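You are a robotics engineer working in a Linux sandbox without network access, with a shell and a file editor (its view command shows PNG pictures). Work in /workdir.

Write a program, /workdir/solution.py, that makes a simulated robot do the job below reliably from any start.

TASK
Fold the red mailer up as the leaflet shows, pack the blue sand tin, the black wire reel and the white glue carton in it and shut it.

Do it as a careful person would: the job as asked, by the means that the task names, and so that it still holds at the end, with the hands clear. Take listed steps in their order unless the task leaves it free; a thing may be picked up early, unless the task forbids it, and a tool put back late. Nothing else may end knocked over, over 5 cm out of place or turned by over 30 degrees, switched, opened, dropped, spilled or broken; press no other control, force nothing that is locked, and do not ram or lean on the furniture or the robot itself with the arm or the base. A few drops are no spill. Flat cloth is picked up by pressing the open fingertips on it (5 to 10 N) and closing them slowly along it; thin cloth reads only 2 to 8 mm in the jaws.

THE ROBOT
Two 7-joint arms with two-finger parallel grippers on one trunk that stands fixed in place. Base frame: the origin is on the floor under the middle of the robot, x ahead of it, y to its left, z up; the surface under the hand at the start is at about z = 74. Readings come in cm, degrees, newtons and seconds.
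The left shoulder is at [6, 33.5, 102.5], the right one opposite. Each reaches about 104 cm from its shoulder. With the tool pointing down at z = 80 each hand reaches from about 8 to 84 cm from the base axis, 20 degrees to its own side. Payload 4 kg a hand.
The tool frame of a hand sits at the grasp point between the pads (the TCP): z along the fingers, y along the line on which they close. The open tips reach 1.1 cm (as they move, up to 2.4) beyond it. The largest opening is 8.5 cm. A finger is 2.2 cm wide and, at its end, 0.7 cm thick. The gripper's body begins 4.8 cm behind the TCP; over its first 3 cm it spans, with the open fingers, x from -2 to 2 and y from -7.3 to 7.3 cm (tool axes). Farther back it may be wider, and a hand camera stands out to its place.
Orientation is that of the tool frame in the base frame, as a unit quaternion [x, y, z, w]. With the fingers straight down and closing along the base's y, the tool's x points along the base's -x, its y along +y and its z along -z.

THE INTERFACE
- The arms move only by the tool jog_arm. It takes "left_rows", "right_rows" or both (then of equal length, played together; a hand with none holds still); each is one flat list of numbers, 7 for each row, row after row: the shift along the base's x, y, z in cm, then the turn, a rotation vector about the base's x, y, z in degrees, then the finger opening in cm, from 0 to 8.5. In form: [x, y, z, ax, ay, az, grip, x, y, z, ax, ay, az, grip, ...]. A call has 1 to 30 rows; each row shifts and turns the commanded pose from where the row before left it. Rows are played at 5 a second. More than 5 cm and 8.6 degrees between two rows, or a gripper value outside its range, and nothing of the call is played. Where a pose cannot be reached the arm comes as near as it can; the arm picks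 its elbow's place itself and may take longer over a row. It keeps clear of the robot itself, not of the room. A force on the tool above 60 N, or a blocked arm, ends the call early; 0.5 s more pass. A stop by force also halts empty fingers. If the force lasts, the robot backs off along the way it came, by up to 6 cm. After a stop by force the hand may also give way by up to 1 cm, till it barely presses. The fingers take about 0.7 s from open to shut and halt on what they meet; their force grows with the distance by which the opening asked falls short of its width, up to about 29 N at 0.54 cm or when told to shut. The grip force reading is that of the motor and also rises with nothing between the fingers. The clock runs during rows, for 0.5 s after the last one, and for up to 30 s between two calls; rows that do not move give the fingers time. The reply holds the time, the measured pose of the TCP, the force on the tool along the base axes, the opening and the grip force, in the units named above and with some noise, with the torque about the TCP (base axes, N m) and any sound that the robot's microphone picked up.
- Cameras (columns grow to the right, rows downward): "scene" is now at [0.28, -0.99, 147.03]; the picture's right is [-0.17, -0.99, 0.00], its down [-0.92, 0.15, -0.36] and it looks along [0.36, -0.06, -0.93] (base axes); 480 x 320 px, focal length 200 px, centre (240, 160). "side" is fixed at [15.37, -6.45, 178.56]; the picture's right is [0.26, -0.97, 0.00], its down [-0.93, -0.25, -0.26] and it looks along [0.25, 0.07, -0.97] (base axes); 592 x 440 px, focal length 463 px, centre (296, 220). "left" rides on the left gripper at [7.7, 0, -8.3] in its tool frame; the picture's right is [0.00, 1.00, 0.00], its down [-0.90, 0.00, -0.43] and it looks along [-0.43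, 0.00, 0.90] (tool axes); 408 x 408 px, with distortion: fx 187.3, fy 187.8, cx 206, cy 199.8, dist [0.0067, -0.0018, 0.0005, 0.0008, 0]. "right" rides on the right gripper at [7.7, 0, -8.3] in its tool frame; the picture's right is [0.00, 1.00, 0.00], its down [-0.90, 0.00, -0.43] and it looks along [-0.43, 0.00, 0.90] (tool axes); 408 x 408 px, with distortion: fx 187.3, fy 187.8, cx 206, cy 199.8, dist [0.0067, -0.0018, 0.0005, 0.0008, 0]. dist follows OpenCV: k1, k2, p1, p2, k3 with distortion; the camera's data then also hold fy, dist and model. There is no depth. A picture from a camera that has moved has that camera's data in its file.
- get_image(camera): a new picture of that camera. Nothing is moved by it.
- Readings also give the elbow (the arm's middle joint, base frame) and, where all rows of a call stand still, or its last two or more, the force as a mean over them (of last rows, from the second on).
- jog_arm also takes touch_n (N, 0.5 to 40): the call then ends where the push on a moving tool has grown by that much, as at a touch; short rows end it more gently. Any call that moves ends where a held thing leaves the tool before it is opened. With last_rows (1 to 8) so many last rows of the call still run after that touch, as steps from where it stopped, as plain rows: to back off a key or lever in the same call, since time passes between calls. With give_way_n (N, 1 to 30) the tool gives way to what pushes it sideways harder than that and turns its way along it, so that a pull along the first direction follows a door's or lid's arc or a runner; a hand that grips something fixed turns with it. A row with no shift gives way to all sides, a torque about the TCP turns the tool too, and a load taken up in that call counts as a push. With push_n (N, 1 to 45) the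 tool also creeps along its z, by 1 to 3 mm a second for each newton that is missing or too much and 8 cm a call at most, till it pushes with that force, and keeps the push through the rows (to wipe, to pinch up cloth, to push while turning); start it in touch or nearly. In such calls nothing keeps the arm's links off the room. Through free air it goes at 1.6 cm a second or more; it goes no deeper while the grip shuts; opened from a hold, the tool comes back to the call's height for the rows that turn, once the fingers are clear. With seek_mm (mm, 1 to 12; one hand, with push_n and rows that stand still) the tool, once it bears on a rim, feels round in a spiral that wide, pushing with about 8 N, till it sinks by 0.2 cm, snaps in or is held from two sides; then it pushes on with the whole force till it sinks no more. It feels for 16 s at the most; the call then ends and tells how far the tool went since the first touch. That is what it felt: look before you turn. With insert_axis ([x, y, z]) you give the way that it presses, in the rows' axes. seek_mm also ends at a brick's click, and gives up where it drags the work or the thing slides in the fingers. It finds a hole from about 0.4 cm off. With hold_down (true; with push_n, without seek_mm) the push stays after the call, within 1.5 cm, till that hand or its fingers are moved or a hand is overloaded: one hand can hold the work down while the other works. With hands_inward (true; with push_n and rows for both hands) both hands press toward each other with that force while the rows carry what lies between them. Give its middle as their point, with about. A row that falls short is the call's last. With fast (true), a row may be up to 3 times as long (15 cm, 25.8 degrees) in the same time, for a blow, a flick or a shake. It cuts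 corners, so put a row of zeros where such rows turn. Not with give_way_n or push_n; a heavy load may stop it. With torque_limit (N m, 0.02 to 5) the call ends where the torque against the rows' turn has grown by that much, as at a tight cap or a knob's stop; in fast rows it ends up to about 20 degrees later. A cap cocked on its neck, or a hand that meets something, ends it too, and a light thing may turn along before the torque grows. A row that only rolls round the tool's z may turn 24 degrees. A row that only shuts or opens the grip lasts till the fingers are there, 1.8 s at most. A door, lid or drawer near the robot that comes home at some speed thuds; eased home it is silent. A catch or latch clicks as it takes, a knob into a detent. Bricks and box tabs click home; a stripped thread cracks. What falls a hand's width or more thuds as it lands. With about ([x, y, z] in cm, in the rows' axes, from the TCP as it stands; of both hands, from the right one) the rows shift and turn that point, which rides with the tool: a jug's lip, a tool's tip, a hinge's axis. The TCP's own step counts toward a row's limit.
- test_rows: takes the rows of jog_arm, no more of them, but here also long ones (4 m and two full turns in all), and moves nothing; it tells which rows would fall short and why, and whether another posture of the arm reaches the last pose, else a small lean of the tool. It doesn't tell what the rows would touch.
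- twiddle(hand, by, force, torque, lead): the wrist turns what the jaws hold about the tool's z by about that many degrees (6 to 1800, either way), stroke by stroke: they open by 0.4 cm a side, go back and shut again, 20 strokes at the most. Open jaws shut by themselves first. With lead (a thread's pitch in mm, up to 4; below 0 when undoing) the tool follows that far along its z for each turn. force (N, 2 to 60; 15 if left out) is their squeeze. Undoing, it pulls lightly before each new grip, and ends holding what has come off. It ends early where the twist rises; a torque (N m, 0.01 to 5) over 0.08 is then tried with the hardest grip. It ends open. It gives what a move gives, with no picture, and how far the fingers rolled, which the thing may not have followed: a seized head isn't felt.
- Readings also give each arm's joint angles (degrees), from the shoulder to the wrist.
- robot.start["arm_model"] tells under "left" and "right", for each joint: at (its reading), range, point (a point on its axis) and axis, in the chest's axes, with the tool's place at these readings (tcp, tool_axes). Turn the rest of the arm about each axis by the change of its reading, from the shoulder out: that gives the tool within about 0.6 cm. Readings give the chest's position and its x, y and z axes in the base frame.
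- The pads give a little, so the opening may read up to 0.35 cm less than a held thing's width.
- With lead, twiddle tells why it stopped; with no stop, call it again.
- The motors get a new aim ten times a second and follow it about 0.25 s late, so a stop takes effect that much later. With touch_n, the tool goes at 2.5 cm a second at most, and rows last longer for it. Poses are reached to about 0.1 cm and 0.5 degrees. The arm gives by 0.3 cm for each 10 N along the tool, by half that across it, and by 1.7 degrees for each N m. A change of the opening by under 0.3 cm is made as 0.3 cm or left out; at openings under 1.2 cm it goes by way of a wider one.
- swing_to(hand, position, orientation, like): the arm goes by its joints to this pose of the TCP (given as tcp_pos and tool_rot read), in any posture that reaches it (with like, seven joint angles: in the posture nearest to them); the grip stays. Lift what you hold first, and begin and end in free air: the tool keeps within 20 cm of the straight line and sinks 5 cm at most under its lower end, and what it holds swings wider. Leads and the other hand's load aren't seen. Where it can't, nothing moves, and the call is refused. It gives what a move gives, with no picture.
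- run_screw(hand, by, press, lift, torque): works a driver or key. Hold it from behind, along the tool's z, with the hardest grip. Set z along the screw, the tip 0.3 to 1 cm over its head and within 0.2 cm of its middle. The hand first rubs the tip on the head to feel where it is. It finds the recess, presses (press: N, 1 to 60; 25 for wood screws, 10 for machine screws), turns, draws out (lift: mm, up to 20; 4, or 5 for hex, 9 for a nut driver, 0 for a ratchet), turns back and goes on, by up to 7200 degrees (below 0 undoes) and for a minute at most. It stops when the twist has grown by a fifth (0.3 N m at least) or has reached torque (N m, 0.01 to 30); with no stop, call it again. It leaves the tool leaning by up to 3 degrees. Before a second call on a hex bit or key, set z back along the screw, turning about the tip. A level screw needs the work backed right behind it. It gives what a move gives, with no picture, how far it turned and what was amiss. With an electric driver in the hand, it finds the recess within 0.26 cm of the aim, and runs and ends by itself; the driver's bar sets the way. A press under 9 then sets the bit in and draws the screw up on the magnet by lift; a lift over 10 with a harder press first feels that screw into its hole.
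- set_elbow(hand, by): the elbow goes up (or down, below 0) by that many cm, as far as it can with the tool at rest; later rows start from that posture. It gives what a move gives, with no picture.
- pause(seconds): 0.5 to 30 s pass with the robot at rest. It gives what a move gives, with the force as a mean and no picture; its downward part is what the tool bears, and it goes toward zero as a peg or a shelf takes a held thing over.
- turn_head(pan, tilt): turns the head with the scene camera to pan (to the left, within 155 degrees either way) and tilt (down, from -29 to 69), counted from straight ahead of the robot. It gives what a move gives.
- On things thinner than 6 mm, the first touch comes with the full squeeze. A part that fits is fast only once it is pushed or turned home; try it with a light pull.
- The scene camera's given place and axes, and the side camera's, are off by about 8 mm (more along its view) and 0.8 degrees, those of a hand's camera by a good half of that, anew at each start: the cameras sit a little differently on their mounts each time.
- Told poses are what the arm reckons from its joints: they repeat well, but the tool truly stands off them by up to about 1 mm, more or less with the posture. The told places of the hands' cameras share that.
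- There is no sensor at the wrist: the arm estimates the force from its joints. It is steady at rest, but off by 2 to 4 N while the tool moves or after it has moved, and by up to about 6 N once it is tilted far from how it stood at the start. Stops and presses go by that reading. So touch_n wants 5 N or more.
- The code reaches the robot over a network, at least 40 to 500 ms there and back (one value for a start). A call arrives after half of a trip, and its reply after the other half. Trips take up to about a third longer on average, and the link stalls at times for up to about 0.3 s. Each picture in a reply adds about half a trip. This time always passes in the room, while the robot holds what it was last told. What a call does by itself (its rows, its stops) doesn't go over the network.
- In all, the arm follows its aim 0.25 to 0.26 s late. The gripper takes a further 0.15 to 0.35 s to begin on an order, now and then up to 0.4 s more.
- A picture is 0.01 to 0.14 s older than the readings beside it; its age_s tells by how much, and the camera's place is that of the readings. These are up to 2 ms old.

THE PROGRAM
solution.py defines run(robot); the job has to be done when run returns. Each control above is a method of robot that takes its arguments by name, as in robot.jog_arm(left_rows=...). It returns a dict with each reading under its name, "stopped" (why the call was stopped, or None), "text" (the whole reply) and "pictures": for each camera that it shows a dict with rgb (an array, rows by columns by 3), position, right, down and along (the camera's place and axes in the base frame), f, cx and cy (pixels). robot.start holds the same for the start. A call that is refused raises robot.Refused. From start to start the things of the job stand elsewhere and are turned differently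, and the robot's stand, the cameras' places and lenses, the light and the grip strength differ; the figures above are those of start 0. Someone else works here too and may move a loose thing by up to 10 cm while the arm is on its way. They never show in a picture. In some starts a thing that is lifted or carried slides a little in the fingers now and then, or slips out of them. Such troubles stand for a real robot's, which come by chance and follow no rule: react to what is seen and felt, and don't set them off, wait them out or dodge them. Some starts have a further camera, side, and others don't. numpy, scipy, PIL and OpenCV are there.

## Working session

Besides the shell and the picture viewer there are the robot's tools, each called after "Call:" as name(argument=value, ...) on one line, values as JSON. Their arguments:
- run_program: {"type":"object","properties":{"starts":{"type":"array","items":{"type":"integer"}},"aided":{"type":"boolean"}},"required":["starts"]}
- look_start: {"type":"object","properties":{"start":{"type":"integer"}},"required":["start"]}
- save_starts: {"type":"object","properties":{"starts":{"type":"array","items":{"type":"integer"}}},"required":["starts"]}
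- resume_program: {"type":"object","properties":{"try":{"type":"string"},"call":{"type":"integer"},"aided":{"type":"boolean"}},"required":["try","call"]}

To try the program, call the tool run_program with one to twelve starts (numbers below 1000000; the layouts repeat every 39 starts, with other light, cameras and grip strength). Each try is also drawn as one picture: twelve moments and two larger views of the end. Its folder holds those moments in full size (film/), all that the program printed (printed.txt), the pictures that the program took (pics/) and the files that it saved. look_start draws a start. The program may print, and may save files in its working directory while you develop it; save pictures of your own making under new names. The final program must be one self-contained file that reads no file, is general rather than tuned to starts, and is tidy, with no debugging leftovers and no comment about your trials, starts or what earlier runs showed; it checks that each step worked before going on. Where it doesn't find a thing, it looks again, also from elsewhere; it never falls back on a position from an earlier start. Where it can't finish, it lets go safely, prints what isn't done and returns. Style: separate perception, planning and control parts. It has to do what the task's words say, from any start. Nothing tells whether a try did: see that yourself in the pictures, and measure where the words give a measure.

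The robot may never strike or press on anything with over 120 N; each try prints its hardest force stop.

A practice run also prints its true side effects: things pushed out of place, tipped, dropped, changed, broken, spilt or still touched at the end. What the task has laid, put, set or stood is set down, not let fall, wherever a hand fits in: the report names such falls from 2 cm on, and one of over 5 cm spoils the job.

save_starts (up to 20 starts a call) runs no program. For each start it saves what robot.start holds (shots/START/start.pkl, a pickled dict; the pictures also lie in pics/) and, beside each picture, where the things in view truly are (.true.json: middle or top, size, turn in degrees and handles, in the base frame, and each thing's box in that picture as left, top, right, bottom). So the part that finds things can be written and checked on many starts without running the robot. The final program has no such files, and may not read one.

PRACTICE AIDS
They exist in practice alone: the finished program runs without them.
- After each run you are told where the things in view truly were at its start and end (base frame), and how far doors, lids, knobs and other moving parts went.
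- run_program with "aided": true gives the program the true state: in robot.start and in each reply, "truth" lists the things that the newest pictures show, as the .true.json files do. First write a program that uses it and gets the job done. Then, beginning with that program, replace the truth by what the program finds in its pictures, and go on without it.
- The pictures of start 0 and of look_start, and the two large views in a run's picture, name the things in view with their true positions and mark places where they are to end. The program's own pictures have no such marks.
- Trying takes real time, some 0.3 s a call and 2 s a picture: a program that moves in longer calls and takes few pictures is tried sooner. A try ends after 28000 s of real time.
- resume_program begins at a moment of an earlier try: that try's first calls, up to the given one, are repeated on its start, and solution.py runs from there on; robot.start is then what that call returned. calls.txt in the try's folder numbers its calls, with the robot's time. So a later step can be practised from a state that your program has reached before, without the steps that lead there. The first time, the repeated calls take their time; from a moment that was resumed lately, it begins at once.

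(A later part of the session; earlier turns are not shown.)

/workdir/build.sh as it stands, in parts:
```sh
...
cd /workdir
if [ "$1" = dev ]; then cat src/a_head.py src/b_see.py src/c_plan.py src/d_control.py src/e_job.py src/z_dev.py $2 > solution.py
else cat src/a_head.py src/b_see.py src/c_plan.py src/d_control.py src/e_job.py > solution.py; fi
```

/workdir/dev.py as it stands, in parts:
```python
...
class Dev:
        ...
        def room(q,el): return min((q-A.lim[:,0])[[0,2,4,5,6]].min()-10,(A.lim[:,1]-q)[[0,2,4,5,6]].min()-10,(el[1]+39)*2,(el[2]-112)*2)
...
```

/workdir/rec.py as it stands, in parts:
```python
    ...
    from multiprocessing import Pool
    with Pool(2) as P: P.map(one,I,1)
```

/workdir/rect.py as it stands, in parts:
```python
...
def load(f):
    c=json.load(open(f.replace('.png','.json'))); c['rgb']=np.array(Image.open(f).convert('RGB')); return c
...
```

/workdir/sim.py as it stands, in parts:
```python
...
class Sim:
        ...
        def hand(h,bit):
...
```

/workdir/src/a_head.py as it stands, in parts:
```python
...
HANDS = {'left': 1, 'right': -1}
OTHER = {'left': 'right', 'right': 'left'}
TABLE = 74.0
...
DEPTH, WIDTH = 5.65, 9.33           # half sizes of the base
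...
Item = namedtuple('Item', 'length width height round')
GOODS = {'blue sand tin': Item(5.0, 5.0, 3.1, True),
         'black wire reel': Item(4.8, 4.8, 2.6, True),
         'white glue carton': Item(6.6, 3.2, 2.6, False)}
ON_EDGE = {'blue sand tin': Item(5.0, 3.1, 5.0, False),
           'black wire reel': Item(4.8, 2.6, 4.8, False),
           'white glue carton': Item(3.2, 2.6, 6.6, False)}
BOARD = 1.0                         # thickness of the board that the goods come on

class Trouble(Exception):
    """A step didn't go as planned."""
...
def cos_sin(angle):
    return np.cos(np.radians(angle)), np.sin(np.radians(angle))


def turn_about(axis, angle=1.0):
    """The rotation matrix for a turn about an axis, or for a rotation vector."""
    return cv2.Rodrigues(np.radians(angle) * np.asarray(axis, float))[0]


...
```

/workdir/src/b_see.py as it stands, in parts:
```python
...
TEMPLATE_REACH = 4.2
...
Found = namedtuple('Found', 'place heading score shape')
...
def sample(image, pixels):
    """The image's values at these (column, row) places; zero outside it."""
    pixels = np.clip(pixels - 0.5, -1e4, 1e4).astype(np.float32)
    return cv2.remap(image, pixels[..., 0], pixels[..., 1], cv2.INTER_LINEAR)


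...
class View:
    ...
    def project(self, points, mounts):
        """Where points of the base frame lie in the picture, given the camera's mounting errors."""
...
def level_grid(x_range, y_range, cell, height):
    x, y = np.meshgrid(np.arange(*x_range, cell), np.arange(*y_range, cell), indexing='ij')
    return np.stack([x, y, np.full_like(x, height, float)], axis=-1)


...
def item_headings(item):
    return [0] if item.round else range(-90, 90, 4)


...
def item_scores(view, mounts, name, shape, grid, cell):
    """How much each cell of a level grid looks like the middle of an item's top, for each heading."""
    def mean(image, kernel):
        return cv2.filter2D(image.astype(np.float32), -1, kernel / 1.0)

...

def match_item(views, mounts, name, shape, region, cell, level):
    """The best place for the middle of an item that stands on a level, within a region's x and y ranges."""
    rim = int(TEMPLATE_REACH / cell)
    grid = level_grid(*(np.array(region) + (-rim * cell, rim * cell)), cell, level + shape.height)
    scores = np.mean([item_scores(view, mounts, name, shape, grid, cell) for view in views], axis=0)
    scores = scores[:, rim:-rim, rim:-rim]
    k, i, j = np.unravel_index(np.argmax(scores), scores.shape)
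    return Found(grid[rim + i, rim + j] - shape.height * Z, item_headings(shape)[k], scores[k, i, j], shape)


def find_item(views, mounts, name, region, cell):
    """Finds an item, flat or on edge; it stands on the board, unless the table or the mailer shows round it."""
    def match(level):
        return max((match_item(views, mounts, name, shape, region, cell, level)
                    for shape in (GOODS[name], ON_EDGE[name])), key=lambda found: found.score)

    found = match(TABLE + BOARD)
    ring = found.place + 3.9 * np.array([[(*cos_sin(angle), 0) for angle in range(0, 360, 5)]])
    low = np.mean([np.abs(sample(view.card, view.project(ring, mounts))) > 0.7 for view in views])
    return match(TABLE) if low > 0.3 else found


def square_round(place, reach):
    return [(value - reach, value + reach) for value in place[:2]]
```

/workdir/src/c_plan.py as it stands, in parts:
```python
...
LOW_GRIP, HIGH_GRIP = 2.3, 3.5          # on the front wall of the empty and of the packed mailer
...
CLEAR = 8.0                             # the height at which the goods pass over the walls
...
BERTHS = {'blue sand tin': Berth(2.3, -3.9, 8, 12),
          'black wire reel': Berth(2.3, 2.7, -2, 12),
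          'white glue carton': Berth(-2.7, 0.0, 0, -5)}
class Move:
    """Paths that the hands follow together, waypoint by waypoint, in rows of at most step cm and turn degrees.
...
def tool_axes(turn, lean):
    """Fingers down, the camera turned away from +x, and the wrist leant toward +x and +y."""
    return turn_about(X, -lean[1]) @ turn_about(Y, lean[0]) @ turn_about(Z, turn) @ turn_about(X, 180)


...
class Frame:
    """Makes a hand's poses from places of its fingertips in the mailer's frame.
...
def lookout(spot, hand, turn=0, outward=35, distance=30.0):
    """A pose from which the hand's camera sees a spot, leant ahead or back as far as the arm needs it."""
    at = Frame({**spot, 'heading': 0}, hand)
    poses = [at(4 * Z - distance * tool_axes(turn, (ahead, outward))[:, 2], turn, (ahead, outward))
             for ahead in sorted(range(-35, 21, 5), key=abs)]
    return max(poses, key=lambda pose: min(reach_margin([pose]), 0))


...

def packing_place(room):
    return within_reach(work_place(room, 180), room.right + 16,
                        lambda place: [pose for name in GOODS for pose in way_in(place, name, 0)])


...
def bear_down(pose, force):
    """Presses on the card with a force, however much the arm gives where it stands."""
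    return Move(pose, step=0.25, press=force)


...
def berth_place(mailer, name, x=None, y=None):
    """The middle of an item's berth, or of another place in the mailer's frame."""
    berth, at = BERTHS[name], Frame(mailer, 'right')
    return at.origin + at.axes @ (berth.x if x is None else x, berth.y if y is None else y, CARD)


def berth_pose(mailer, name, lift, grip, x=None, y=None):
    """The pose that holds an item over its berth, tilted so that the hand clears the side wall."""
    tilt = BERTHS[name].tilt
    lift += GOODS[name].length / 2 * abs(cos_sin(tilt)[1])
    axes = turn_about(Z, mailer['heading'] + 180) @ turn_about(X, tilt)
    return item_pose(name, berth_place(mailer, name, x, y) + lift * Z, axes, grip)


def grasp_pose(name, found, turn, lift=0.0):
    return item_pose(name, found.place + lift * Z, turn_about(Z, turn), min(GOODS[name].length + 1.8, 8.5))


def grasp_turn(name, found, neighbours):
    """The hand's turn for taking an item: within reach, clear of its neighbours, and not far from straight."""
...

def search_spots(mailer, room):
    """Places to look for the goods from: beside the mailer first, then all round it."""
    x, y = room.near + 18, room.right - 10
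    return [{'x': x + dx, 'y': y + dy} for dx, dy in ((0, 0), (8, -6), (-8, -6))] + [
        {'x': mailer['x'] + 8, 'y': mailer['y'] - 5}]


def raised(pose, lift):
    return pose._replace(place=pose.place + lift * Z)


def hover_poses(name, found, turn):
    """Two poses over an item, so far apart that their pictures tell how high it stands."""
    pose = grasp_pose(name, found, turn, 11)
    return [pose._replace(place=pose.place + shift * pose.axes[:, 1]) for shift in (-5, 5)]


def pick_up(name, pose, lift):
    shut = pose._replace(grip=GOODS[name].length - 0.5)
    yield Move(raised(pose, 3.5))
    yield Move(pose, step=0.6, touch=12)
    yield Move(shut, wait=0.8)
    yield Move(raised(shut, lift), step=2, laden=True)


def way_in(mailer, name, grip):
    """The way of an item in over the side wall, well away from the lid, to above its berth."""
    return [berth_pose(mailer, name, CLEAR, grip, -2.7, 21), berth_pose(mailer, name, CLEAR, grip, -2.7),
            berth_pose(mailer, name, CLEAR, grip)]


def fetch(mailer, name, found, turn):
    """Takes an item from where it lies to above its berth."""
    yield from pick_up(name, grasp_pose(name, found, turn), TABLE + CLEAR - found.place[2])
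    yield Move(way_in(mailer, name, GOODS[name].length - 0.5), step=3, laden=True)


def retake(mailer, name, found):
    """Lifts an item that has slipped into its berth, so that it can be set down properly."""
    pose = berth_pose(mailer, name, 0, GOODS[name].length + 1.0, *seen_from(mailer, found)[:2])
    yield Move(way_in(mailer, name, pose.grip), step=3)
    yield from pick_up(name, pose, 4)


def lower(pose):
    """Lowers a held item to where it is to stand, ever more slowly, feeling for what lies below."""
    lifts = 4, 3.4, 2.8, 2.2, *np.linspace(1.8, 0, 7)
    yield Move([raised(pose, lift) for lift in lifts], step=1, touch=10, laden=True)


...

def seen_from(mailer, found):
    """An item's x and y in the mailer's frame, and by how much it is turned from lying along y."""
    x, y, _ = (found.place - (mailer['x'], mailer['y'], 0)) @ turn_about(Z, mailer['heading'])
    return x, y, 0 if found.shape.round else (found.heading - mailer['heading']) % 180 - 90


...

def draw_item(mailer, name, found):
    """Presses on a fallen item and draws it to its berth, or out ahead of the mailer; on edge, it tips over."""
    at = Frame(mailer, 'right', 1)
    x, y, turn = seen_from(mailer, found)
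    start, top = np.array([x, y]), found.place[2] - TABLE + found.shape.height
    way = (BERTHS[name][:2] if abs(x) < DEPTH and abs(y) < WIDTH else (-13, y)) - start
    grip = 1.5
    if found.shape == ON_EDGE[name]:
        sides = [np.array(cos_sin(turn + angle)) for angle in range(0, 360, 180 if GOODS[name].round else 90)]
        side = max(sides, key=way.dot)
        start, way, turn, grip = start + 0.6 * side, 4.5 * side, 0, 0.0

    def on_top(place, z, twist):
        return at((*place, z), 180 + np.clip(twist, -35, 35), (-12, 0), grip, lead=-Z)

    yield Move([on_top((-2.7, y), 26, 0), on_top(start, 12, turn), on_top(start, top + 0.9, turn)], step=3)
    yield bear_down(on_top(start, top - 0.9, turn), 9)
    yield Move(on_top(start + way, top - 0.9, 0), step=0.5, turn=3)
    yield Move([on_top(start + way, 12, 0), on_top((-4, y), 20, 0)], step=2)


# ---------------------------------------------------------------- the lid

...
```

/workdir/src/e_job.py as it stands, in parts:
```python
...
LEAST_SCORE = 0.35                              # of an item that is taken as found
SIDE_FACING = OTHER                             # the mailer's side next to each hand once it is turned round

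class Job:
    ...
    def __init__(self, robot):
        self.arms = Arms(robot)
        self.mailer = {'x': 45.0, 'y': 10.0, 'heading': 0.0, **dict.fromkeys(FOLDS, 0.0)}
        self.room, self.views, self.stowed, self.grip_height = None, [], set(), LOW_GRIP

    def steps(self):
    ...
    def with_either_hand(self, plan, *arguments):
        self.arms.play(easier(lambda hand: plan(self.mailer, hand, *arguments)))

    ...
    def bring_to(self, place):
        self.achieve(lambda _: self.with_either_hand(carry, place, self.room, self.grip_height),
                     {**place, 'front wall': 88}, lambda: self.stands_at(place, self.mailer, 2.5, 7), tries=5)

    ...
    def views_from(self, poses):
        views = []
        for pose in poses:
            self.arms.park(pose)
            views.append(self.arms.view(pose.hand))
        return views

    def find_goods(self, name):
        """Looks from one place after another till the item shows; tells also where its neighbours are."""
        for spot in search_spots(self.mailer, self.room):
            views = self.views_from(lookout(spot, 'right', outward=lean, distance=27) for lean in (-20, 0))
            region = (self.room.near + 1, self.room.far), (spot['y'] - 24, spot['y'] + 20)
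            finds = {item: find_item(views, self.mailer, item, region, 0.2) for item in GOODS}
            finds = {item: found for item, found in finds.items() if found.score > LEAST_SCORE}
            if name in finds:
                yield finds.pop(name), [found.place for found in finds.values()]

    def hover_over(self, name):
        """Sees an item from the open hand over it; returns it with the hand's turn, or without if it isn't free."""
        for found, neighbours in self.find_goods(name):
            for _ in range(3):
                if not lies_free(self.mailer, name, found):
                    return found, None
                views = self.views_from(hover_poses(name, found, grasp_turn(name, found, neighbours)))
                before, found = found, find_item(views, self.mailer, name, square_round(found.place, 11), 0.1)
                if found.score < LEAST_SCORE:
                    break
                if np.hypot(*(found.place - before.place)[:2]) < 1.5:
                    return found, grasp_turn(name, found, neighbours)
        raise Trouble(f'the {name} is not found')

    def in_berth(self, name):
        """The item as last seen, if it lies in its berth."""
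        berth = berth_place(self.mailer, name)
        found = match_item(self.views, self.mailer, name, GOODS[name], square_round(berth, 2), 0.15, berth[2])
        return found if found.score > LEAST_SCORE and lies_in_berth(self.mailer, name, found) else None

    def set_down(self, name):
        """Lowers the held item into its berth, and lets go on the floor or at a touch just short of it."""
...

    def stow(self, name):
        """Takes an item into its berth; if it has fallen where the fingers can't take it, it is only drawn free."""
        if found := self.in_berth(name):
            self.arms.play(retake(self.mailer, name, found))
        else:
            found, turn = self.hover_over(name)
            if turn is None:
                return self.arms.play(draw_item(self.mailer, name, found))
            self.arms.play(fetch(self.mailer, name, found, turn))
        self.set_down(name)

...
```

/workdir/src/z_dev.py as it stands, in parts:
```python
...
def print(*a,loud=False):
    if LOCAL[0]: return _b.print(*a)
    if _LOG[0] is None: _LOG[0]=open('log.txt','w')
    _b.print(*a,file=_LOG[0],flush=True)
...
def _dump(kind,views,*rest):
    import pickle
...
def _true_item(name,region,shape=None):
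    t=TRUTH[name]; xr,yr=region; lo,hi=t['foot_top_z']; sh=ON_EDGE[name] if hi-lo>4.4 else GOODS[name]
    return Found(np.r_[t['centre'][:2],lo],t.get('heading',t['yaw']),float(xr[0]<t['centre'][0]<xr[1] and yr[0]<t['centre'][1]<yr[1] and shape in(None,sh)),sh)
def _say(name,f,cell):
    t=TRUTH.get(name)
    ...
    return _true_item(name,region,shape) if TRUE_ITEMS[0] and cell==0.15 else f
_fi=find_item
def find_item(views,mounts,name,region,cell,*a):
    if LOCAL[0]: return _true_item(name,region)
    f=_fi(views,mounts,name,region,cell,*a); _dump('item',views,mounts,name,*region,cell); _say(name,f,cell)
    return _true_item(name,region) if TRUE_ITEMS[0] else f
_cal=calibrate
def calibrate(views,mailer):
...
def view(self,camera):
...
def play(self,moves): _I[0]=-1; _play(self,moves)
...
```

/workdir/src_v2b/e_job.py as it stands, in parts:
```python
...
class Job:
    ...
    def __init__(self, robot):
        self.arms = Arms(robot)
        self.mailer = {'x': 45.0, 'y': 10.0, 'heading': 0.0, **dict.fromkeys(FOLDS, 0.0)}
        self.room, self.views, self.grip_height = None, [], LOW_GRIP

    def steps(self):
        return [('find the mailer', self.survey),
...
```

```bash
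cd /workdir; export OMP_NUM_THREADS=1
python - <<'E'
import re
p='src/c_plan.py'; s=open(p).read()
a=s.index('def draw_item'); b=s.index('# ---------------------------------------------------------------- the lid')
s=s[:a]+'''def draw_item(mailer, hand, name, found):
    """Presses on a fallen item and draws it to its berth, or out ahead of the mailer; on edge, it tips over."""
    at = Frame(mailer, hand, 1)
    x, y, turn = seen_from(mailer, found)
    start, top = np.array([x, y]), found.place[2] - TABLE + found.shape.height
    way = (BERTHS[name][:2] if abs(x) < DEPTH and abs(y) < WIDTH else (-13, y)) - start
    ahead = way / np.linalg.norm(way)
    start, end, grip = start - 0.5 * ahead, start + way, 1.5
    if found.shape == ON_EDGE[name]:
        sides = [np.array(cos_sin(turn + angle)) for angle in range(0, 360, 180 if GOODS[name].round else 90)]
        side = max(sides, key=way.dot)
        start, end, turn, grip = (x, y) + 0.6 * side, (x, y) + 5 * side, 0, 0.0

    def on_top(place, z, twist):
        return at((*place, z), 180 + np.clip(twist, -35, 35), (-12, 0), grip, lead=-Z)

    yield Move(lookout({**mailer, 'y': mailer['y'] - y - 10 * HANDS[hand]}, OTHER[hand]))
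    yield Move([on_top((-2.7, y), 22, 0), on_top(start, 12, turn), on_top(start, top + 0.9, turn)], step=3)
    yield bear_down(on_top(start, top - 0.9, turn), 9)
    yield Move(on_top(end, top - 0.9, 0), step=0.5, turn=3)
    yield Move([on_top(end, 12, 0), on_top((-4, y), 20, 0)], step=2)


'''+s[b:]
open(p,'w').write(s)
p='src/e_job.py'; s=open(p).read()
s=s.replace("return self.arms.play(draw_item(self.mailer, name, found))","return self.with_either_hand(draw_item, name, found)")
open(p,'w').write(s)
E
sed -i 's/with Pool(2) as P: P.map(one,I,1)/[one(i) for i in I]/' rec.py
timeout 560 python rec.py 22 16 23 17 25 28 36 29 31 40 2>&1 | cut -c1-330
```

```text
16 FAIL t(-2.4,12.3,1.5;0) t(-8.5,2.0,2.5;90) t(-8.5,7.4,2.5;90) t(-8.5,6.8,2.5;90) t(-11.1,3.5,2.5;90) t(-12.9,4.7,2.5;90) t(-12.0,1.9,2.5;90) t(-8.7,5.6,2.5;90) t(-8.7,2.0,2.5;90) t(-8.9,-2.3,2.5;90) (-12.7,-4.3,2.5;90) f38 camera~leaflet 
23 FAIL t(-2.0,15.6,1.5;180) t(-8.1,3.4,2.5;90) t(-8.4,7.4,2.5;90) t(-11.7,3.2,2.5;90) t(-14.1,-2.9,2.5;90) t(-13.4,4.6,2.5;90) t(-13.7,11.0,2.5;90) t(-14.8,7.6,2.5;90) t(-15.0,2.8,2.5;90) t(-11.3,-0.4,2.5;90) (-11.0,1.4,2.5;90) f39 camera~leaflet 
17 OK t(1.6,12.7,2.5;90) t(6.6,11.4,2.5;90) t(3.0,12.5,2.5;90) t(2.6,12.0,1.5;0) t(-3.5,12.1,2.5;90) t(-7.5,12.0,1.5;180) t(-9.8,12.0,1.5;180) t(-11.6,12.0,1.5;180) t(-12.7,12.1,1.5;180) (2.3,-3.8,1.8;180) f56 palm~lid wing prong~outer wall prong~wall top 
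25 OK t(-4.7,11.3,2.5;90) t(-5.8,12.0,1.5;0) t(-8.0,12.0,1.5;0) t(-10.3,12.1,1.5;0) t(-12.1,12.1,1.5;0) (2.3,-3.8,1.8;0) f46 prong~wall top 
28 OK t(-2.8,6.7,2.8;90) t(-2.7,3.5,1.8;180) t(2.0,-3.4,1.8;180) (2.3,-3.7,1.8;180) f24 
36 OK t(2.7,4.7,2.8;90) t(0.8,0.5,2.8;90) t(-2.0,-4.8,2.8;90) t(1.6,-6.1,2.8;90) t(2.3,-2.8,1.8;0) t(2.3,-4.1,1.8;0) (2.3,-3.8,1.8;0) f16 
29 OK t(-2.7,2.5,1.8;180) t(2.1,-3.6,1.8;180) (2.3,-3.7,1.8;180) f18 
31 OK t(-3.0,0.2,1.8;180) t(2.0,-3.6,1.8;180) (2.3,-3.7,1.8;180) f18 
40 OK t(-2.7,4.9,1.8;0) t(2.1,-3.6,1.8;0) (2.3,-3.7,1.8;0) f22 
```

```bash
cd /workdir; export OMP_NUM_THREADS=1; ls runs | tr '\n' ' ' | cut -c1-1500; echo; ls runs/042*/ | head -40; ls runs/*/*item.pkl | wc -l; python - <<'E'
import pickle,collections,numpy as np
L=pickle.load(open('/tmp/drops.pkl','rb')); C=collections.Counter()
for n,x,y,p,A in L:
    t=np.degrees(np.arccos(np.clip(A[2,2],-1,1))); ins=abs(p[0])<5.6 and abs(p[1])<9
    k='flat' if t<6 or t>174 else ('end' if 'cart' in n and abs(A[2,0])>.99 else 'side') if abs(t-90)<5 else 'lean'
    C[n.split()[-1],'in' if ins else 'out',k]+=1
for k in sorted(C): print(k,C[k])
E
```

```text
003_start0 004_start0 005_start38 006_start38 007_start38 008_start38 009_start38 010_start38 011_start38 012_start3 012_start30 012_start38 013_start30 013_start38 014_start30 014_start38 015_start30 015_start38 016_start14 016_start38 016_start4 017_start14 017_start38 017_start4 018_start14 018_start38 019_start38 020_start38 021_start38 022_start38 023_start38 024_start22 024_start31 024_start34 024_start38 025_start22 026_start13 026_start22 026_start28 026_start34 026_start8 026_start9 027_start39 027_start41 027_start43 027_start47 027_start55 027_start65 027_start67 027_start68 027_start75 027_start76 028_start76 029_start11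 029_start16 029_start17 029_start2 029_start31 029_start34 029_start37 029_start39 029_start47 029_start5 029_start67 029_start8 030_start8 031_start16 031_start17 031_start34 031_start37 031_start39 031_start65 031_start67 031_start8 032_start34 033_start19 033_start2 033_start34 033_start35 033_start36 033_start37 033_start38 033_start5 033_start67 033_start73 034_start117 034_start118 034_start119 034_start120 034_start121 034_start122 034_start123 034_start124 034_start125 034_start126 035_start117 035_start127 035_start128 035_start129 035_start130 035_start131 035_start132 035_start135 035_start136 035_start137 035_start138 035_start140 036_start140 037_start140 038_start140 039_start117 040_start131 040_start139 040_start141 040_start142 040_start144 040_start146 040_start147 040_start148 040_start149 040_start150 040_start152 040_start155 

001_track.pkl
002_item.pkl
003_item.pkl
004_item.pkl
005_item.pkl
006_track.pkl
007_drop.pkl
008_item.pkl
009_item.pkl
010_item.pkl
011_item.pkl
012_track.pkl
013_drop.pkl
014_item.pkl
015_item.pkl
016_item.pkl
017_item.pkl
018_item.pkl
019_track.pkl
020_drop.pkl
021_over.pkl
022_over.pkl
023_over.pkl
calls.txt
film
film.png
log.txt
pics
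printed.txt
solution.py
1163
('carton', 'in', 'end') 8
('carton', 'in', 'flat') 29
('carton', 'in', 'side') 2
('carton', 'out', 'end') 5
('carton', 'out', 'flat') 18
('carton', 'out', 'lean') 2
('carton', 'out', 'side') 4
('reel', 'in', 'flat') 45
('reel', 'in', 'side') 3
('reel', 'out', 'flat') 30
('tin', 'in', 'flat') 72
('tin', 'in', 'side') 4
('tin', 'out', 'flat') 21
('tin', 'out', 'side') 7
```

```bash
cd /workdir; export OMP_NUM_THREADS=1
python - <<'E'
def sub(p,a,b):
    s=open(p).read(); assert s.count(a)==1,(p,a,s.count(a)); open(p,'w').write(s.replace(a,b))
def span(p,a,b,new):
    s=open(p).read(); i=s.index(a); j=s.index(b,i); open(p,'w').write(s[:i]+new+s[j:])
span('src/a_head.py',"ON_EDGE = {","BOARD = 1.0","")
p='src/b_see.py'
span(p,"def match_item","def square_round",'''def match_item(views, mounts, name, shape, region, cell, level, taken=()):
    """The best place for the middle of an item that stands on a level, within a region but off the places taken."""
    rim = int(TEMPLATE_REACH / cell)
    grid = level_grid(*(np.array(region) + (-rim * cell, rim * cell)), cell, level + shape.height)
    scores = np.mean([item_scores(view, mounts, name, shape, grid, cell) for view in views], axis=0)
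    for place in taken:
        scores[:, np.linalg.norm((grid - place)[..., :2], axis=2) < 3.5] = 0
    scores = scores[:, rim:-rim, rim:-rim]
    k, i, j = np.unravel_index(np.argmax(scores), scores.shape)
    return Found(grid[rim + i, rim + j] - shape.height * Z, item_headings(shape)[k], scores[k, i, j], shape)


def find_item(views, mounts, name, region, cell, taken=()):
    """Finds an item, a box also on end; it stands on the board, unless the table or the mailer shows round it."""
    item = GOODS[name]
    shapes = [item] if item.round else [item, Item(item.width, item.height, item.length, False)]

    def match(level):
        return max((match_item(views, mounts, name, shape, region, cell, level, taken) for shape in shapes),
                   key=lambda found: found.score)

    found = match(TABLE + BOARD)
    ring = found.place + 3.9 * np.array([[(*cos_sin(angle), 0) for angle in range(0, 360, 5)]])
    low = np.mean([np.abs(sample(view.card, view.project(ring, mounts))) > 0.7 for view in views])
    return match(TABLE) if low > 0.3 else found


''')
E
cat > evi.py <<'E'
"""evi.py runs..: flat / on-end scores of the carton on dumped views"""
import sys,pickle,glob,os,numpy as np
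G={}; exec(''.join(open(f'/workdir/src/{n}.py').read() for n in('a_head','b_see')),G); G['cv2'].setNumThreads(1)
END=G['Item'](3.2,2.6,6.6,False); O=[]
for f in sorted(f for r in sys.argv[1:] for f in glob.glob(f'runs/{r}*/*item.pkl')):
    raws,(m,name,xr,yr,cell),T,SEEN=pickle.load(open(f,'rb'))
    if 'carton' not in name or cell==0.15 or name not in T: continue
    V=[G['View'](*r) for r in raws]; t=T[name]; c=np.array(t['centre'])
    a,b=(G['match_item'](V,m,name,s,(xr,yr),cell,75.0) for s in(G['GOODS'][name],END))
    O.append((f,cell,a.score,b.score,np.hypot(*(a.place-c)[:2]),np.hypot(*(b.place-c)[:2]),t.get('tilt')))
pickle.dump(O,open('/tmp/evi.pkl','wb'))
for cell in(.2,.1):
    A=[o for o in O if o[1]==cell]; S=np.array([o[2:4] for o in A]); print(cell,len(A),'flat',np.percentile(S[:,0],[0,5,50]).round(2),'end',np.percentile(S[:,1],[50,95,100]).round(2))
    for o in sorted(A,key=lambda o:o[2]-o[3])[:8]: print('  ',o[0][5:],np.round(o[2:6],2),o[6])
E
time timeout 570 python evi.py 035 040 041
```

```text
real	9m30.008s
user	9m21.036s
sys	0m8.199s
```

```bash
cd /workdir; export OMP_NUM_THREADS=1; cp evi.py /tmp/evi_copy.py; (python evi.py 041 > /tmp/evi.txt 2>&1 &) ; sleep 3; python - <<'E'
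def sub(p,a,b):
    s=open(p).read(); assert s.count(a)==1,(p,a,s.count(a)); open(p,'w').write(s.replace(a,b))
def span(p,a,b,new):
    s=open(p).read(); i=s.index(a); j=s.index(b,i); open(p,'w').write(s[:i]+new+s[j:])
p='src/c_plan.py'
span(p,"def search_spots","def raised",'''def search_spots(room):
    """Places beside the mailer to look for the goods from."""
    return [{'x': room.near + 18 + dx, 'y': room.right - 10 + dy} for dx, dy in ((0, 0), (8, -6), (-8, -6), (8, 6))]


''')
span(p,"def fetch","def retake",'''def fetch(mailer, name, pose):
    """Takes an item from where it lies to above its berth."""
    yield from pick_up(name, pose, berth_pose(mailer, name, CLEAR, 0).place[2] - pose.place[2])
    yield Move(way_in(mailer, name, GOODS[name].length - 0.5), step=3, laden=True)


''')
span(p,"def seen_from","# ---------------------------------------------------------------- the lid",'''def put_back(name, pose, home):
    """Takes a fallen item back to where it was first taken from."""
    shut = home._replace(grip=GOODS[name].length - 0.5)
    yield from pick_up(name, pose, 7)
    yield Move(raised(shut, 6), step=3, laden=True)
    yield from lower(raised(shut, 0.3))
    yield Move(home, wait=0.6)
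    yield Move(raised(home, 12))


def seen_from(mailer, found):
    """An item's x and y in the mailer's frame, and by how much it is turned from lying along y."""
    x, y, _ = (found.place - (mailer['x'], mailer['y'], 0)) @ turn_about(Z, mailer['heading'])
    return x, y, 0 if found.shape.round else (found.heading - mailer['heading']) % 180 - 90


def lies_within(mailer, found, margin):
    x, y, _ = seen_from(mailer, found)
    return abs(x) < DEPTH + margin and abs(y) < WIDTH + margin


def lies_in_berth(mailer, name, found):
    x, y, turn = seen_from(mailer, found)
    return np.hypot(x - BERTHS[name].x, y - BERTHS[name].y) < 0.7 and abs(turn) < 12


def lies_free(mailer, name, found):
    """Whether an item lies flat, and so far from the mailer that the fingers get round it."""
    return found.shape == GOODS[name] and not lies_within(mailer, found, 7.5)


def draw_item(mailer, hand, name, found):
    """Feels for the top of a fallen item and draws it to its berth, or away outside; on end, it tips over."""
    at = Frame(mailer, hand, 1)
    x, y, turn = seen_from(mailer, found)
    goal = np.array(BERTHS[name][:2] if lies_within(mailer, found, 0) else (x, y + 5 * np.sign(y)))
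    behind = 0.5 * ((x, y) - goal) / max(np.hypot(*((x, y) - goal)), 0.5)

    def on_top(place, z, twist=0):
        return at((*place, z), 180 + np.clip(twist, -35, 35), (-12, 0), 1.5, lead=-Z)

    yield Move(lookout({**mailer, 'y': mailer['y'] - y - 10 * HANDS[hand]}, OTHER[hand]))
    yield Move([on_top((-2.7, y), 22), *(on_top((x, y) + behind, z, turn) for z in (12, 8))], step=3)
    yield bear_down(on_top((x, y) + behind, 2, turn), 9)
    yield Move(on_top(goal, 2), step=0.5, turn=3)
    yield Move([on_top(goal, 12), on_top((-4, y), 20)], step=2)


''')
p='src/e_job.py'
sub(p,"        self.room, self.views, self.stowed, self.grip_height = None, [], set(), LOW_GRIP\n",
"        self.room, self.views, self.grip_height = None, [], LOW_GRIP\n        self.homes, self.stowed = {}, set()\n")
span(p,"    def find_goods","    def in_berth",'''    def find_goods(self, name):
        """Looks from one place after another till the item shows free; tells also where its neighbours are."""
        for spot in search_spots(self.room):
            views = self.views_from(lookout(spot, 'right', outward=lean, distance=27) for lean in (-20, 0))
            region = (self.room.near + 1, self.room.far), (spot['y'] - 24, min(spot['y'] + 20, self.mailer['y'] - 12))
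            finds = {item: find_item(views, self.mailer, item, region, 0.2) for item in GOODS}
            finds = {item: found for item, found in finds.items() if found.score > LEAST_SCORE}
            if name in finds and lies_free(self.mailer, name, finds[name]):
                yield finds.pop(name), [found.place for found in finds.values()]

    def hover_over(self, name):
        """Sees an item from the open hand over it, and returns the pose that takes it; None if it isn't free."""
        for found, neighbours in self.find_goods(name):
            for _ in range(3):
                views = self.views_from(hover_poses(name, found, grasp_turn(name, found, neighbours)))
                before, found = found, find_item(views, self.mailer, name, square_round(found.place, 11), 0.1)
                if found.score < LEAST_SCORE or not lies_free(self.mailer, name, found):
                    break
                if np.hypot(*(found.place - before.place)[:2]) < 1.5:
                    pose = grasp_pose(name, found, grasp_turn(name, found, neighbours))
                    self.homes.setdefault(name, pose)
                    return pose
        return None

''')
span(p,"    def stow","    def pack",'''    def rescue(self, name):
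        """Gets an item that has fallen into the mailer, or close beside it, to where the fingers can take it."""
        taken = [berth_place(self.mailer, item) for item in self.stowed - {name}]
        middle = self.mailer['x'], self.mailer['y'] - 5
        found = find_item(self.views, self.mailer, name, square_round(middle, 15), 0.15, taken)
        if found.score < LEAST_SCORE:
            raise Trouble(f'the {name} is not found')
        if lies_within(self.mailer, found, 0) or found.shape != GOODS[name]:
            self.with_either_hand(draw_item, name, found)
        else:
            self.bring_to({**self.mailer, 'y': self.mailer['y'] + 8})
            if pose := self.hover_over(name):
                self.arms.play(put_back(name, pose, self.homes[name]))

    def stow(self, name):
        if found := self.in_berth(name):
            self.arms.play(retake(self.mailer, name, found))
        elif pose := self.hover_over(name):
            self.arms.play(fetch(self.mailer, name, pose))
        else:
            return self.rescue(name)
        self.set_down(name)

''')
p='src/z_dev.py'
sub(p,"sh=ON_EDGE[name] if hi-lo>4.4 else GOODS[name]","g=GOODS[name]; sh=Item(g.width,g.height,g.length,False) if hi-lo>6 and not g.round else g")
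E
python lint.py; sleep 200; cat /tmp/evi.txt
```

```text
unused def run
unused local track_mailer t0
unused def run
unused local RESUME m
unused name T0 1518
unused name t0 1542
```

```bash
cd /workdir; export OMP_NUM_THREADS=1; sleep 120; cat /tmp/evi.txt; ls runs/041*/*item.pkl | wc -l; ps aux | grep -c "evi.py"; ps aux --sort=-%cpu | head -5 | cut -c1-200
```

```text
0.2 52 flat [0.26 0.28 0.72] end [0.44 0.5  0.86]
   041_start177/062_item.pkl [0.54 0.86 8.9  0.04] 90
   041_start177/088_item.pkl [ 0.42  0.45 10.04  2.83] 90
   041_start177/071_item.pkl [ 0.28  0.24 53.04 48.55] 90
   041_start177/072_item.pkl [ 0.28  0.24 53.04 48.55] 90
   041_start177/076_item.pkl [ 0.26  0.2  22.43 20.97] 90
   041_start177/077_item.pkl [ 0.26  0.2  22.43 20.97] 90
   041_start177/043_item.pkl [ 0.35  0.27 26.54 26.75] 90
   041_start177/044_item.pkl [ 0.35  0.27 26.54 26.75] 90
0.1 22 flat [0.02 0.03 0.79] end [0.67 0.72 0.85]
   041_start177/063_item.pkl [0.58 0.85 8.98 0.36] 90
   041_start177/089_item.pkl [2.000e-02 1.000e-02 2.120e+01 2.114e+01] 90
   041_start177/090_item.pkl [2.000e-02 1.000e-02 2.120e+01 2.114e+01] 90
   041_start177/084_item.pkl [ 0.25  0.22 21.01 27.1 ] 90
   041_start177/085_item.pkl [ 0.25  0.22 21.01 27.1 ] 90
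   041_start177/058_item.pkl [ 0.25  0.22 23.7  25.68] 90
   041_start177/059_item.pkl [ 0.25  0.22 23.7  25.68] 90
   041_start177/045_item.pkl [ 0.26  0.22 23.7  25.59] 90
290
1
USER       PID %CPU %MEM    VSZ   RSS TTY      STAT START   TIME COMMAND
root      9986  0.4  0.0      0     0 ?        I    18:59   0:43 [kdamond.0]
root         1  0.3  0.3  67588 14648 ?        S<Ll 10:34   2:32 /process_api --firecracker-init --addr 0.0.0.0:2024 --max-ws-buffer-size 32768 --block-local-connections --log-vsock-port 5002 --contro
root       444  0.0  0.0   5580  1088 ?        Sl   10:34   0:04 line_io_tools/binary_backend --uid 1000 --gid 1000 --startup-timeout 60 --env {"AWS_CA_BUNDLE": "/etc/ssl/certs/ca-certificates.crt", "
```

```bash
cd /workdir; export OMP_NUM_THREADS=1; python - <<'E'
import pickle,numpy as np,time
O=pickle.load(open('/tmp/evi.pkl','rb'))
for cell in(.2,.1): print(cell,sorted(round(o[2]-o[3],2) for o in O if o[1]==cell and not o[6]))
G={}; exec(''.join(open(f'/workdir/src/{n}.py').read() for n in('a_head','b_see','c_plan')),G); G['cv2'].setNumThreads(1)
END=G['Item'](3.2,2.6,6.6,False)
import glob
def box(m,c): return np.round((np.array(c)-[m['x'],m['y'],74])@G['turn_about'](G['Z'],m['heading']),1)
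for f,names in (('042_start177/007_drop',['blue sand tin']),('042_start177/013_drop',['black wire reel']),('042_start177/020_drop',list(G['GOODS']))):
    raws,(m,),T,SEEN=pickle.load(open(f'runs/{f}.pkl','rb')); V=[G['View'](*r) for r in raws]
    for n in names:
        t0=time.time(); r=G['find_item'](V,m,n,G['square_round']((m['x'],m['y']-5),15),0.15)
        print(f,n,'true',box(m,T[n]['centre']),T[n]['tilt'],'found',box(m,r.place),round(r.score,2),r.shape.height,f'{time.time()-t0:.1f}s')
        if 'cart' in n:
            a=G['match_item'](V,m,n,G['GOODS'][n],G['square_round'](T[n]['centre'],4),0.15,74); print('   flat there',round(a.score,2),box(m,a.place))
for f in sorted(glob.glob('runs/041_start177/0[3-6]*track.pkl')):
    raws,(m0,w,m),T,SEEN=pickle.load(open(f,'rb')); n='white glue carton'
    if len(raws)<2 or not T[n]['tilt']: continue
    V=[G['View'](*r) for r in raws]; taken=[G['berth_place'](m,i) for i in list(G['GOODS'])[:2]]
    r=G['find_item'](V,m,n,G['square_round']((m['x'],m['y']-5),15),0.15,taken)
    print(f,'true',box(m,T[n]['centre']),'found',box(m,r.place),round(r.score,2),r.shape.height)
    a=G['match_item'](V,m,n,G['GOODS'][n],G['square_round'](T[n]['centre'],4),0.15,74,taken); print('   flat there',round(a.score,2),box(m,a.place))
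E
```

```text
0.2 [np.float32(0.24), np.float32(0.24), np.float32(0.24), np.float32(0.24), np.float32(0.24), np.float32(0.24), np.float32(0.24), np.float32(0.25), np.float32(0.26), np.float32(0.26), np.float32(0.27), np.float32(0.27), np.float32(0.27), np.float32(0.27), np.float32(0.27), np.float32(0.28), np.float32(0.28), np.float32(0.28), np.float32(0.29), np.float32(0.29), np.float32(0.29), np.float32(0.3), np.float32(0.3), np.float32(0.3), np.float32(0.31), np.float32(0.31), np.float32(0.31), np.float32(0.32), np.float32(0.32), np.float32(0.32), np.float32(0.33), np.float32(0.33), np.float32(0.34), np.float32(0.34), np.float32(0.34), np.float32(0.35), np.float32(0.35), np.float32(0.36)]
0.1 [np.float32(0.12), np.float32(0.13), np.float32(0.14), np.float32(0.14), np.float32(0.16), np.float32(0.17), np.float32(0.17), np.float32(0.17), np.float32(0.18), np.float32(0.18), np.float32(0.18), np.float32(0.19), np.float32(0.21)]
042_start177/007_drop blue sand tin true [-2.6  6.3  2.8] 90 found [-2.3  7.7  0. ] 0.4 3.1 0.2s
042_start177/013_drop black wire reel true [ 2.6 27.5  2.3] 0 found [-4.3 10.1  0. ] 0.11 2.6 0.2s
042_start177/020_drop blue sand tin true [-2.6  6.2  2.8] 90 found [-2.3  7.7  0. ] 0.38 3.1 0.1s
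042_start177/020_drop black wire reel true [ 2.6 27.4  2.3] 0 found [ 2.7 14.1  0. ] 0.15 2.6 0.1s
042_start177/020_drop white glue carton true [ 2.6 11.8  3.3] 90 found [ 2.5 11.7  0. ] 0.83 6.6 4.9s
   flat there 0.27 [2.5 9.9 0. ]
runs/041_start177/037_track.pkl true [-2.4  4.9  3.6] found [-2.4  4.9  0. ] 0.86 6.6
   flat there 0.29 [-2.7  8.7  0. ]
runs/041_start177/064_track.pkl true [2.1 6.6 1.9] found [2.1 6.6 0. ] 0.48 2.6
   flat there 0.47 [2.  6.8 0. ]
runs/041_start177/066_track.pkl true [2.1 6.6 1.9] found [2.  6.6 0. ] 0.46 2.6
   flat there 0.47 [1.9 6.7 0. ]
```

```bash
cd /workdir; export OMP_NUM_THREADS=1; python - <<'E'
def sub(p,a,b):
    s=open(p).read(); assert s.count(a)==1,(p,a,s.count(a)); open(p,'w').write(s.replace(a,b))
def span(p,a,b,new):
    s=open(p).read(); i=s.index(a); j=s.index(b,i); open(p,'w').write(s[:i]+new+s[j:])
p='src/b_see.py'
span(p,"def find_item","def square_round",'''def find_item(views, mounts, name, region, cell):
    """Finds an item that lies flat; it is on the board, unless the table shows round it."""
    found = match_item(views, mounts, name, GOODS[name], region, cell, TABLE + BOARD)
    ring = found.place + 3.9 * np.array([[(*cos_sin(angle), 0) for angle in range(0, 360, 5)]])
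    bare = np.mean([sample(view.table, view.project(ring, mounts)) for view in views])
    return match_item(views, mounts, name, GOODS[name], region, cell, TABLE) if bare > 0.3 else found


def find_fallen(views, mailer, name, taken):
    """Finds an item in the mailer or close to its right; a box may stand on end."""
    item, region = GOODS[name], square_round((mailer['x'], mailer['y'] - 6), 16)
    shapes = [item] if item.round else [item, Item(item.width, item.height, item.length, False)]
    return max((match_item(views, mailer, name, shape, region, 0.15, TABLE, taken) for shape in shapes),
               key=lambda found: found.score)


''')
p='src/c_plan.py'
sub(p,'"""Fingers down, the camera turned away from +x, and the wrist leant toward +x and +y."""','"""Fingers down, the camera turned from +x by an angle, and the wrist leant toward +x and +y."""')
span(p,"def lies_free","def draw_item","")
span(p,"def draw_item","# ---------------------------------------------------------------- the lid",'''def draw_item(mailer, hand, name, found):
    """Feels for the top of a fallen item and draws it to its berth, or away outside; on end, it tips over."""
    at = Frame(mailer, hand, 1)
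    x, y, turn = seen_from(mailer, found)
    start, goal = (x, y), (x, y + 5)
    if lies_within(mailer, found, 0):
        start, goal = (x, np.clip(y, -6, 6)), BERTHS[name][:2]
    past = goal + 0.5 * np.subtract(goal, start) / max(np.hypot(*np.subtract(goal, start)), 0.5)

    def on_top(place, z, twist=0):
        return at((*place, z), 180 + np.clip(twist, -35, 35), (-12, 0), 1.5, lead=-Z)

    yield Move(lookout({**mailer, 'y': mailer['y'] - y - 10 * HANDS[hand]}, OTHER[hand]))
    yield Move([on_top((-2.7, y), 22), on_top(start, 12, turn), on_top(start, 8, turn)], step=3)
    yield bear_down(on_top(start, 2, turn), 9)
    yield Move(on_top(past, 2), step=0.5, turn=3)
    yield Move([on_top(past, 12), on_top((-4, y), 20)], step=2)


''')
p='src/e_job.py'
sub(p,"name in finds and lies_free(self.mailer, name, finds[name])","name in finds and not lies_within(self.mailer, finds[name], ELBOW_ROOM)")
sub(p,"not lies_free(self.mailer, name, found)","lies_within(self.mailer, found, ELBOW_ROOM)")
sub(p,"""        taken = [berth_place(self.mailer, item) for item in self.stowed - {name}]
        middle = self.mailer['x'], self.mailer['y'] - 5
        found = find_item(self.views, self.mailer, name, square_round(middle, 15), 0.15, taken)
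""","""        taken = [berth_place(self.mailer, item) for item in self.stowed - {name}]
        found = find_fallen(self.views, self.mailer, name, taken)
""")
sub(p,"SIDE_FACING = OTHER ","ELBOW_ROOM = 7.5                                # from the mailer to an item that the fingers get round\nSIDE_FACING = OTHER ")
s=open(p).read().replace('ELBOW_ROOM','HAND_ROOM').replace("HAND_ROOM = 7.5 ","HAND_ROOM = 7.5  "); open(p,'w').write(s)
p='src/z_dev.py'
span(p,"_fi=find_item","_cal=calibrate",'''_fi=find_item
def find_item(views,mounts,name,region,cell,*a):
    if LOCAL[0]: return _true_item(name,region,GOODS[name])
    f=_fi(views,mounts,name,region,cell,*a); _dump('item',views,mounts,name,*region,cell); _say(name,f,cell)
    return _true_item(name,region,GOODS[name]) if TRUE_ITEMS[0] else f
''')
E
diff <(sed -n '/^def find_item/,/^def square/p' src_v2b/b_see.py) <(sed -n '/^def find_item/,/^def square/p' src/b_see.py)
timeout 560 python rec.py 22 16 23 28 36 29 119 135 197 203 211 212 2>&1 | cut -c1-330
```

```text
2,3c2,3
<     """Finds an item on the board, or on the table if that is what shows round it."""
<     found = match_item(views, mounts, name, region, cell, TABLE + BOARD)
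---
>     """Finds an item that lies flat; it is on the board, unless the table shows round it."""
>     found = match_item(views, mounts, name, GOODS[name], region, cell, TABLE + BOARD)
6c6,14
<     return match_item(views, mounts, name, region, cell, TABLE) if bare > 0.3 else found
---
>     return match_item(views, mounts, name, GOODS[name], region, cell, TABLE) if bare > 0.3 else found
> 
> 
> def find_fallen(views, mailer, name, taken):
>     """Finds an item in the mailer or close to its right; a box may stand on end."""
>     item, region = GOODS[name], square_round((mailer['x'], mailer['y'] - 6), 16)
>     shapes = [item] if item.round else [item, Item(item.width, item.height, item.length, False)]
>     return max((match_item(views, mailer, name, shape, region, 0.15, TABLE, taken) for shape in shapes),
>                key=lambda found: found.score)
16 FAIL t(-2.4,12.3,1.5;0) t(-2.4,12.3,1.5;0) t(-2.4,12.3,1.5;0) t(-2.4,12.3,1.5;0) t(-2.4,12.2,1.5;0) t(-2.4,12.3,1.5;0) t(-2.4,12.3,1.5;0) t(-2.4,12.2,1.5;0) t(-2.4,12.3,1.5;0) t(-2.4,12.2,1.5;0) (-2.4,20.2,1.5;0) f19 
23 FAIL t(-2.0,15.6,1.5;180) t(-2.0,15.7,1.5;180) t(-2.0,15.7,1.5;180) t(-2.0,15.7,1.5;180) t(-2.0,15.6,1.5;180) t(-2.0,15.7,1.5;180) t(-2.0,15.6,1.5;180) t(-2.0,15.7,1.5;180) t(-2.0,15.7,1.5;180) t(-2.0,15.6,1.5;180) (-2.0,23.6,1.5;180) f19 
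28 FAIL t(-2.8,6.7,2.8;90) t(-1.5,3.2,2.8;90) t(-2.8,1.2,2.8;90) t(1.2,-1.6,2.8;90) t(2.3,-3.1,2.8;90) t(2.7,-4.1,2.8;90) t(2.7,-3.9,2.8;90) t(-2.7,-1.8,2.8;90) t(0.4,-3.1,2.8;90) t(2.0,-3.7,2.8;90) (2.7,-3.9,2.8;90) f33 3
36 FAIL t(2.7,4.7,2.8;90) t(0.2,-2.9,2.8;90) t(-0.3,-2.6,2.8;90) t(0.5,-3.0,2.8;90) t(2.0,-3.7,2.8;90) t(2.9,-3.7,2.8;90) t(-3.0,-3.1,2.8;90) t(-3.0,-3.4,2.8;90) t(-3.0,-3.6,2.8;90) t(2.9,-3.8,2.8;90) (-3.0,-3.5,2.8;90) f25 3
29 OK t(-2.7,2.5,1.8;180) t(1.7,-3.2,1.8;180) t(2.4,-4.0,1.8;180) (2.3,-3.7,1.8;180) f21 
119 FAIL r(-2.7,12.1,1.3;0) r(-2.8,12.0,1.3;0) r(-2.8,12.1,1.3;0) t(-2.8,12.0,1.3;0) r(-2.8,12.0,1.3;0) r(-2.8,12.1,1.3;0) r(-2.8,12.0,1.3;0) t(-2.8,12.1,1.3;0) r(-2.8,12.1,1.3;0) r(-2.8,12.1,1.3;0) (-2.8,20.1,1.3;0) f21 
135 OK r(-0.8,3.7,1.6;180) r(2.4,2.7,1.6;180) (2.3,2.7,1.6;180) f15 
197 FAIL c(-8.1,12.1,1.6;90/-35) c(-8.1,12.1,1.6;90/-35) t(-8.1,12.1,1.6;90/-35) r(-8.1,12.1,1.6;90/-35) c(-8.1,12.1,1.6;90/-35) c(-8.1,12.0,1.6;90/-35) t(-8.1,12.1,1.6;90/-35) r(-8.1,12.1,1.6;90/-35) c(-8.0,12.1,1.6;90/-35) c(-8.1,12.1,1.6;90/-35) (-8.1,20.0,1.6;90/-35) f21 
203 FAIL c(-3.2,12.8,3.3;90/79) c(-3.6,18.7,3.3;90/79) c(-5.0,22.3,3.3;90/79) c(-5.0,22.3,3.3;90/79) c(-5.0,22.3,3.3;90/79) c(-5.0,22.3,3.3;90/79) c(-5.0,22.3,3.3;90/79) c(-5.0,22.3,3.3;90/79) c(-5.0,22.3,3.3;90/79) c(-5.0,22.3,3.3;90/79) (-5.0,22.3,3.3;90/79) f17 8
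211 OK c(-2.3,1.1,1.6;180/5) c(-2.7,-0.2,1.6;180/2) (-2.7,0.0,1.6;180/-0) f15 
212 OK c(-2.9,6.4,3.6;90/82) c(-3.5,4.0,1.6;180/4) c(-2.7,-0.1,1.6;180/2) (-2.7,0.0,1.6;180/-0) f17 
```

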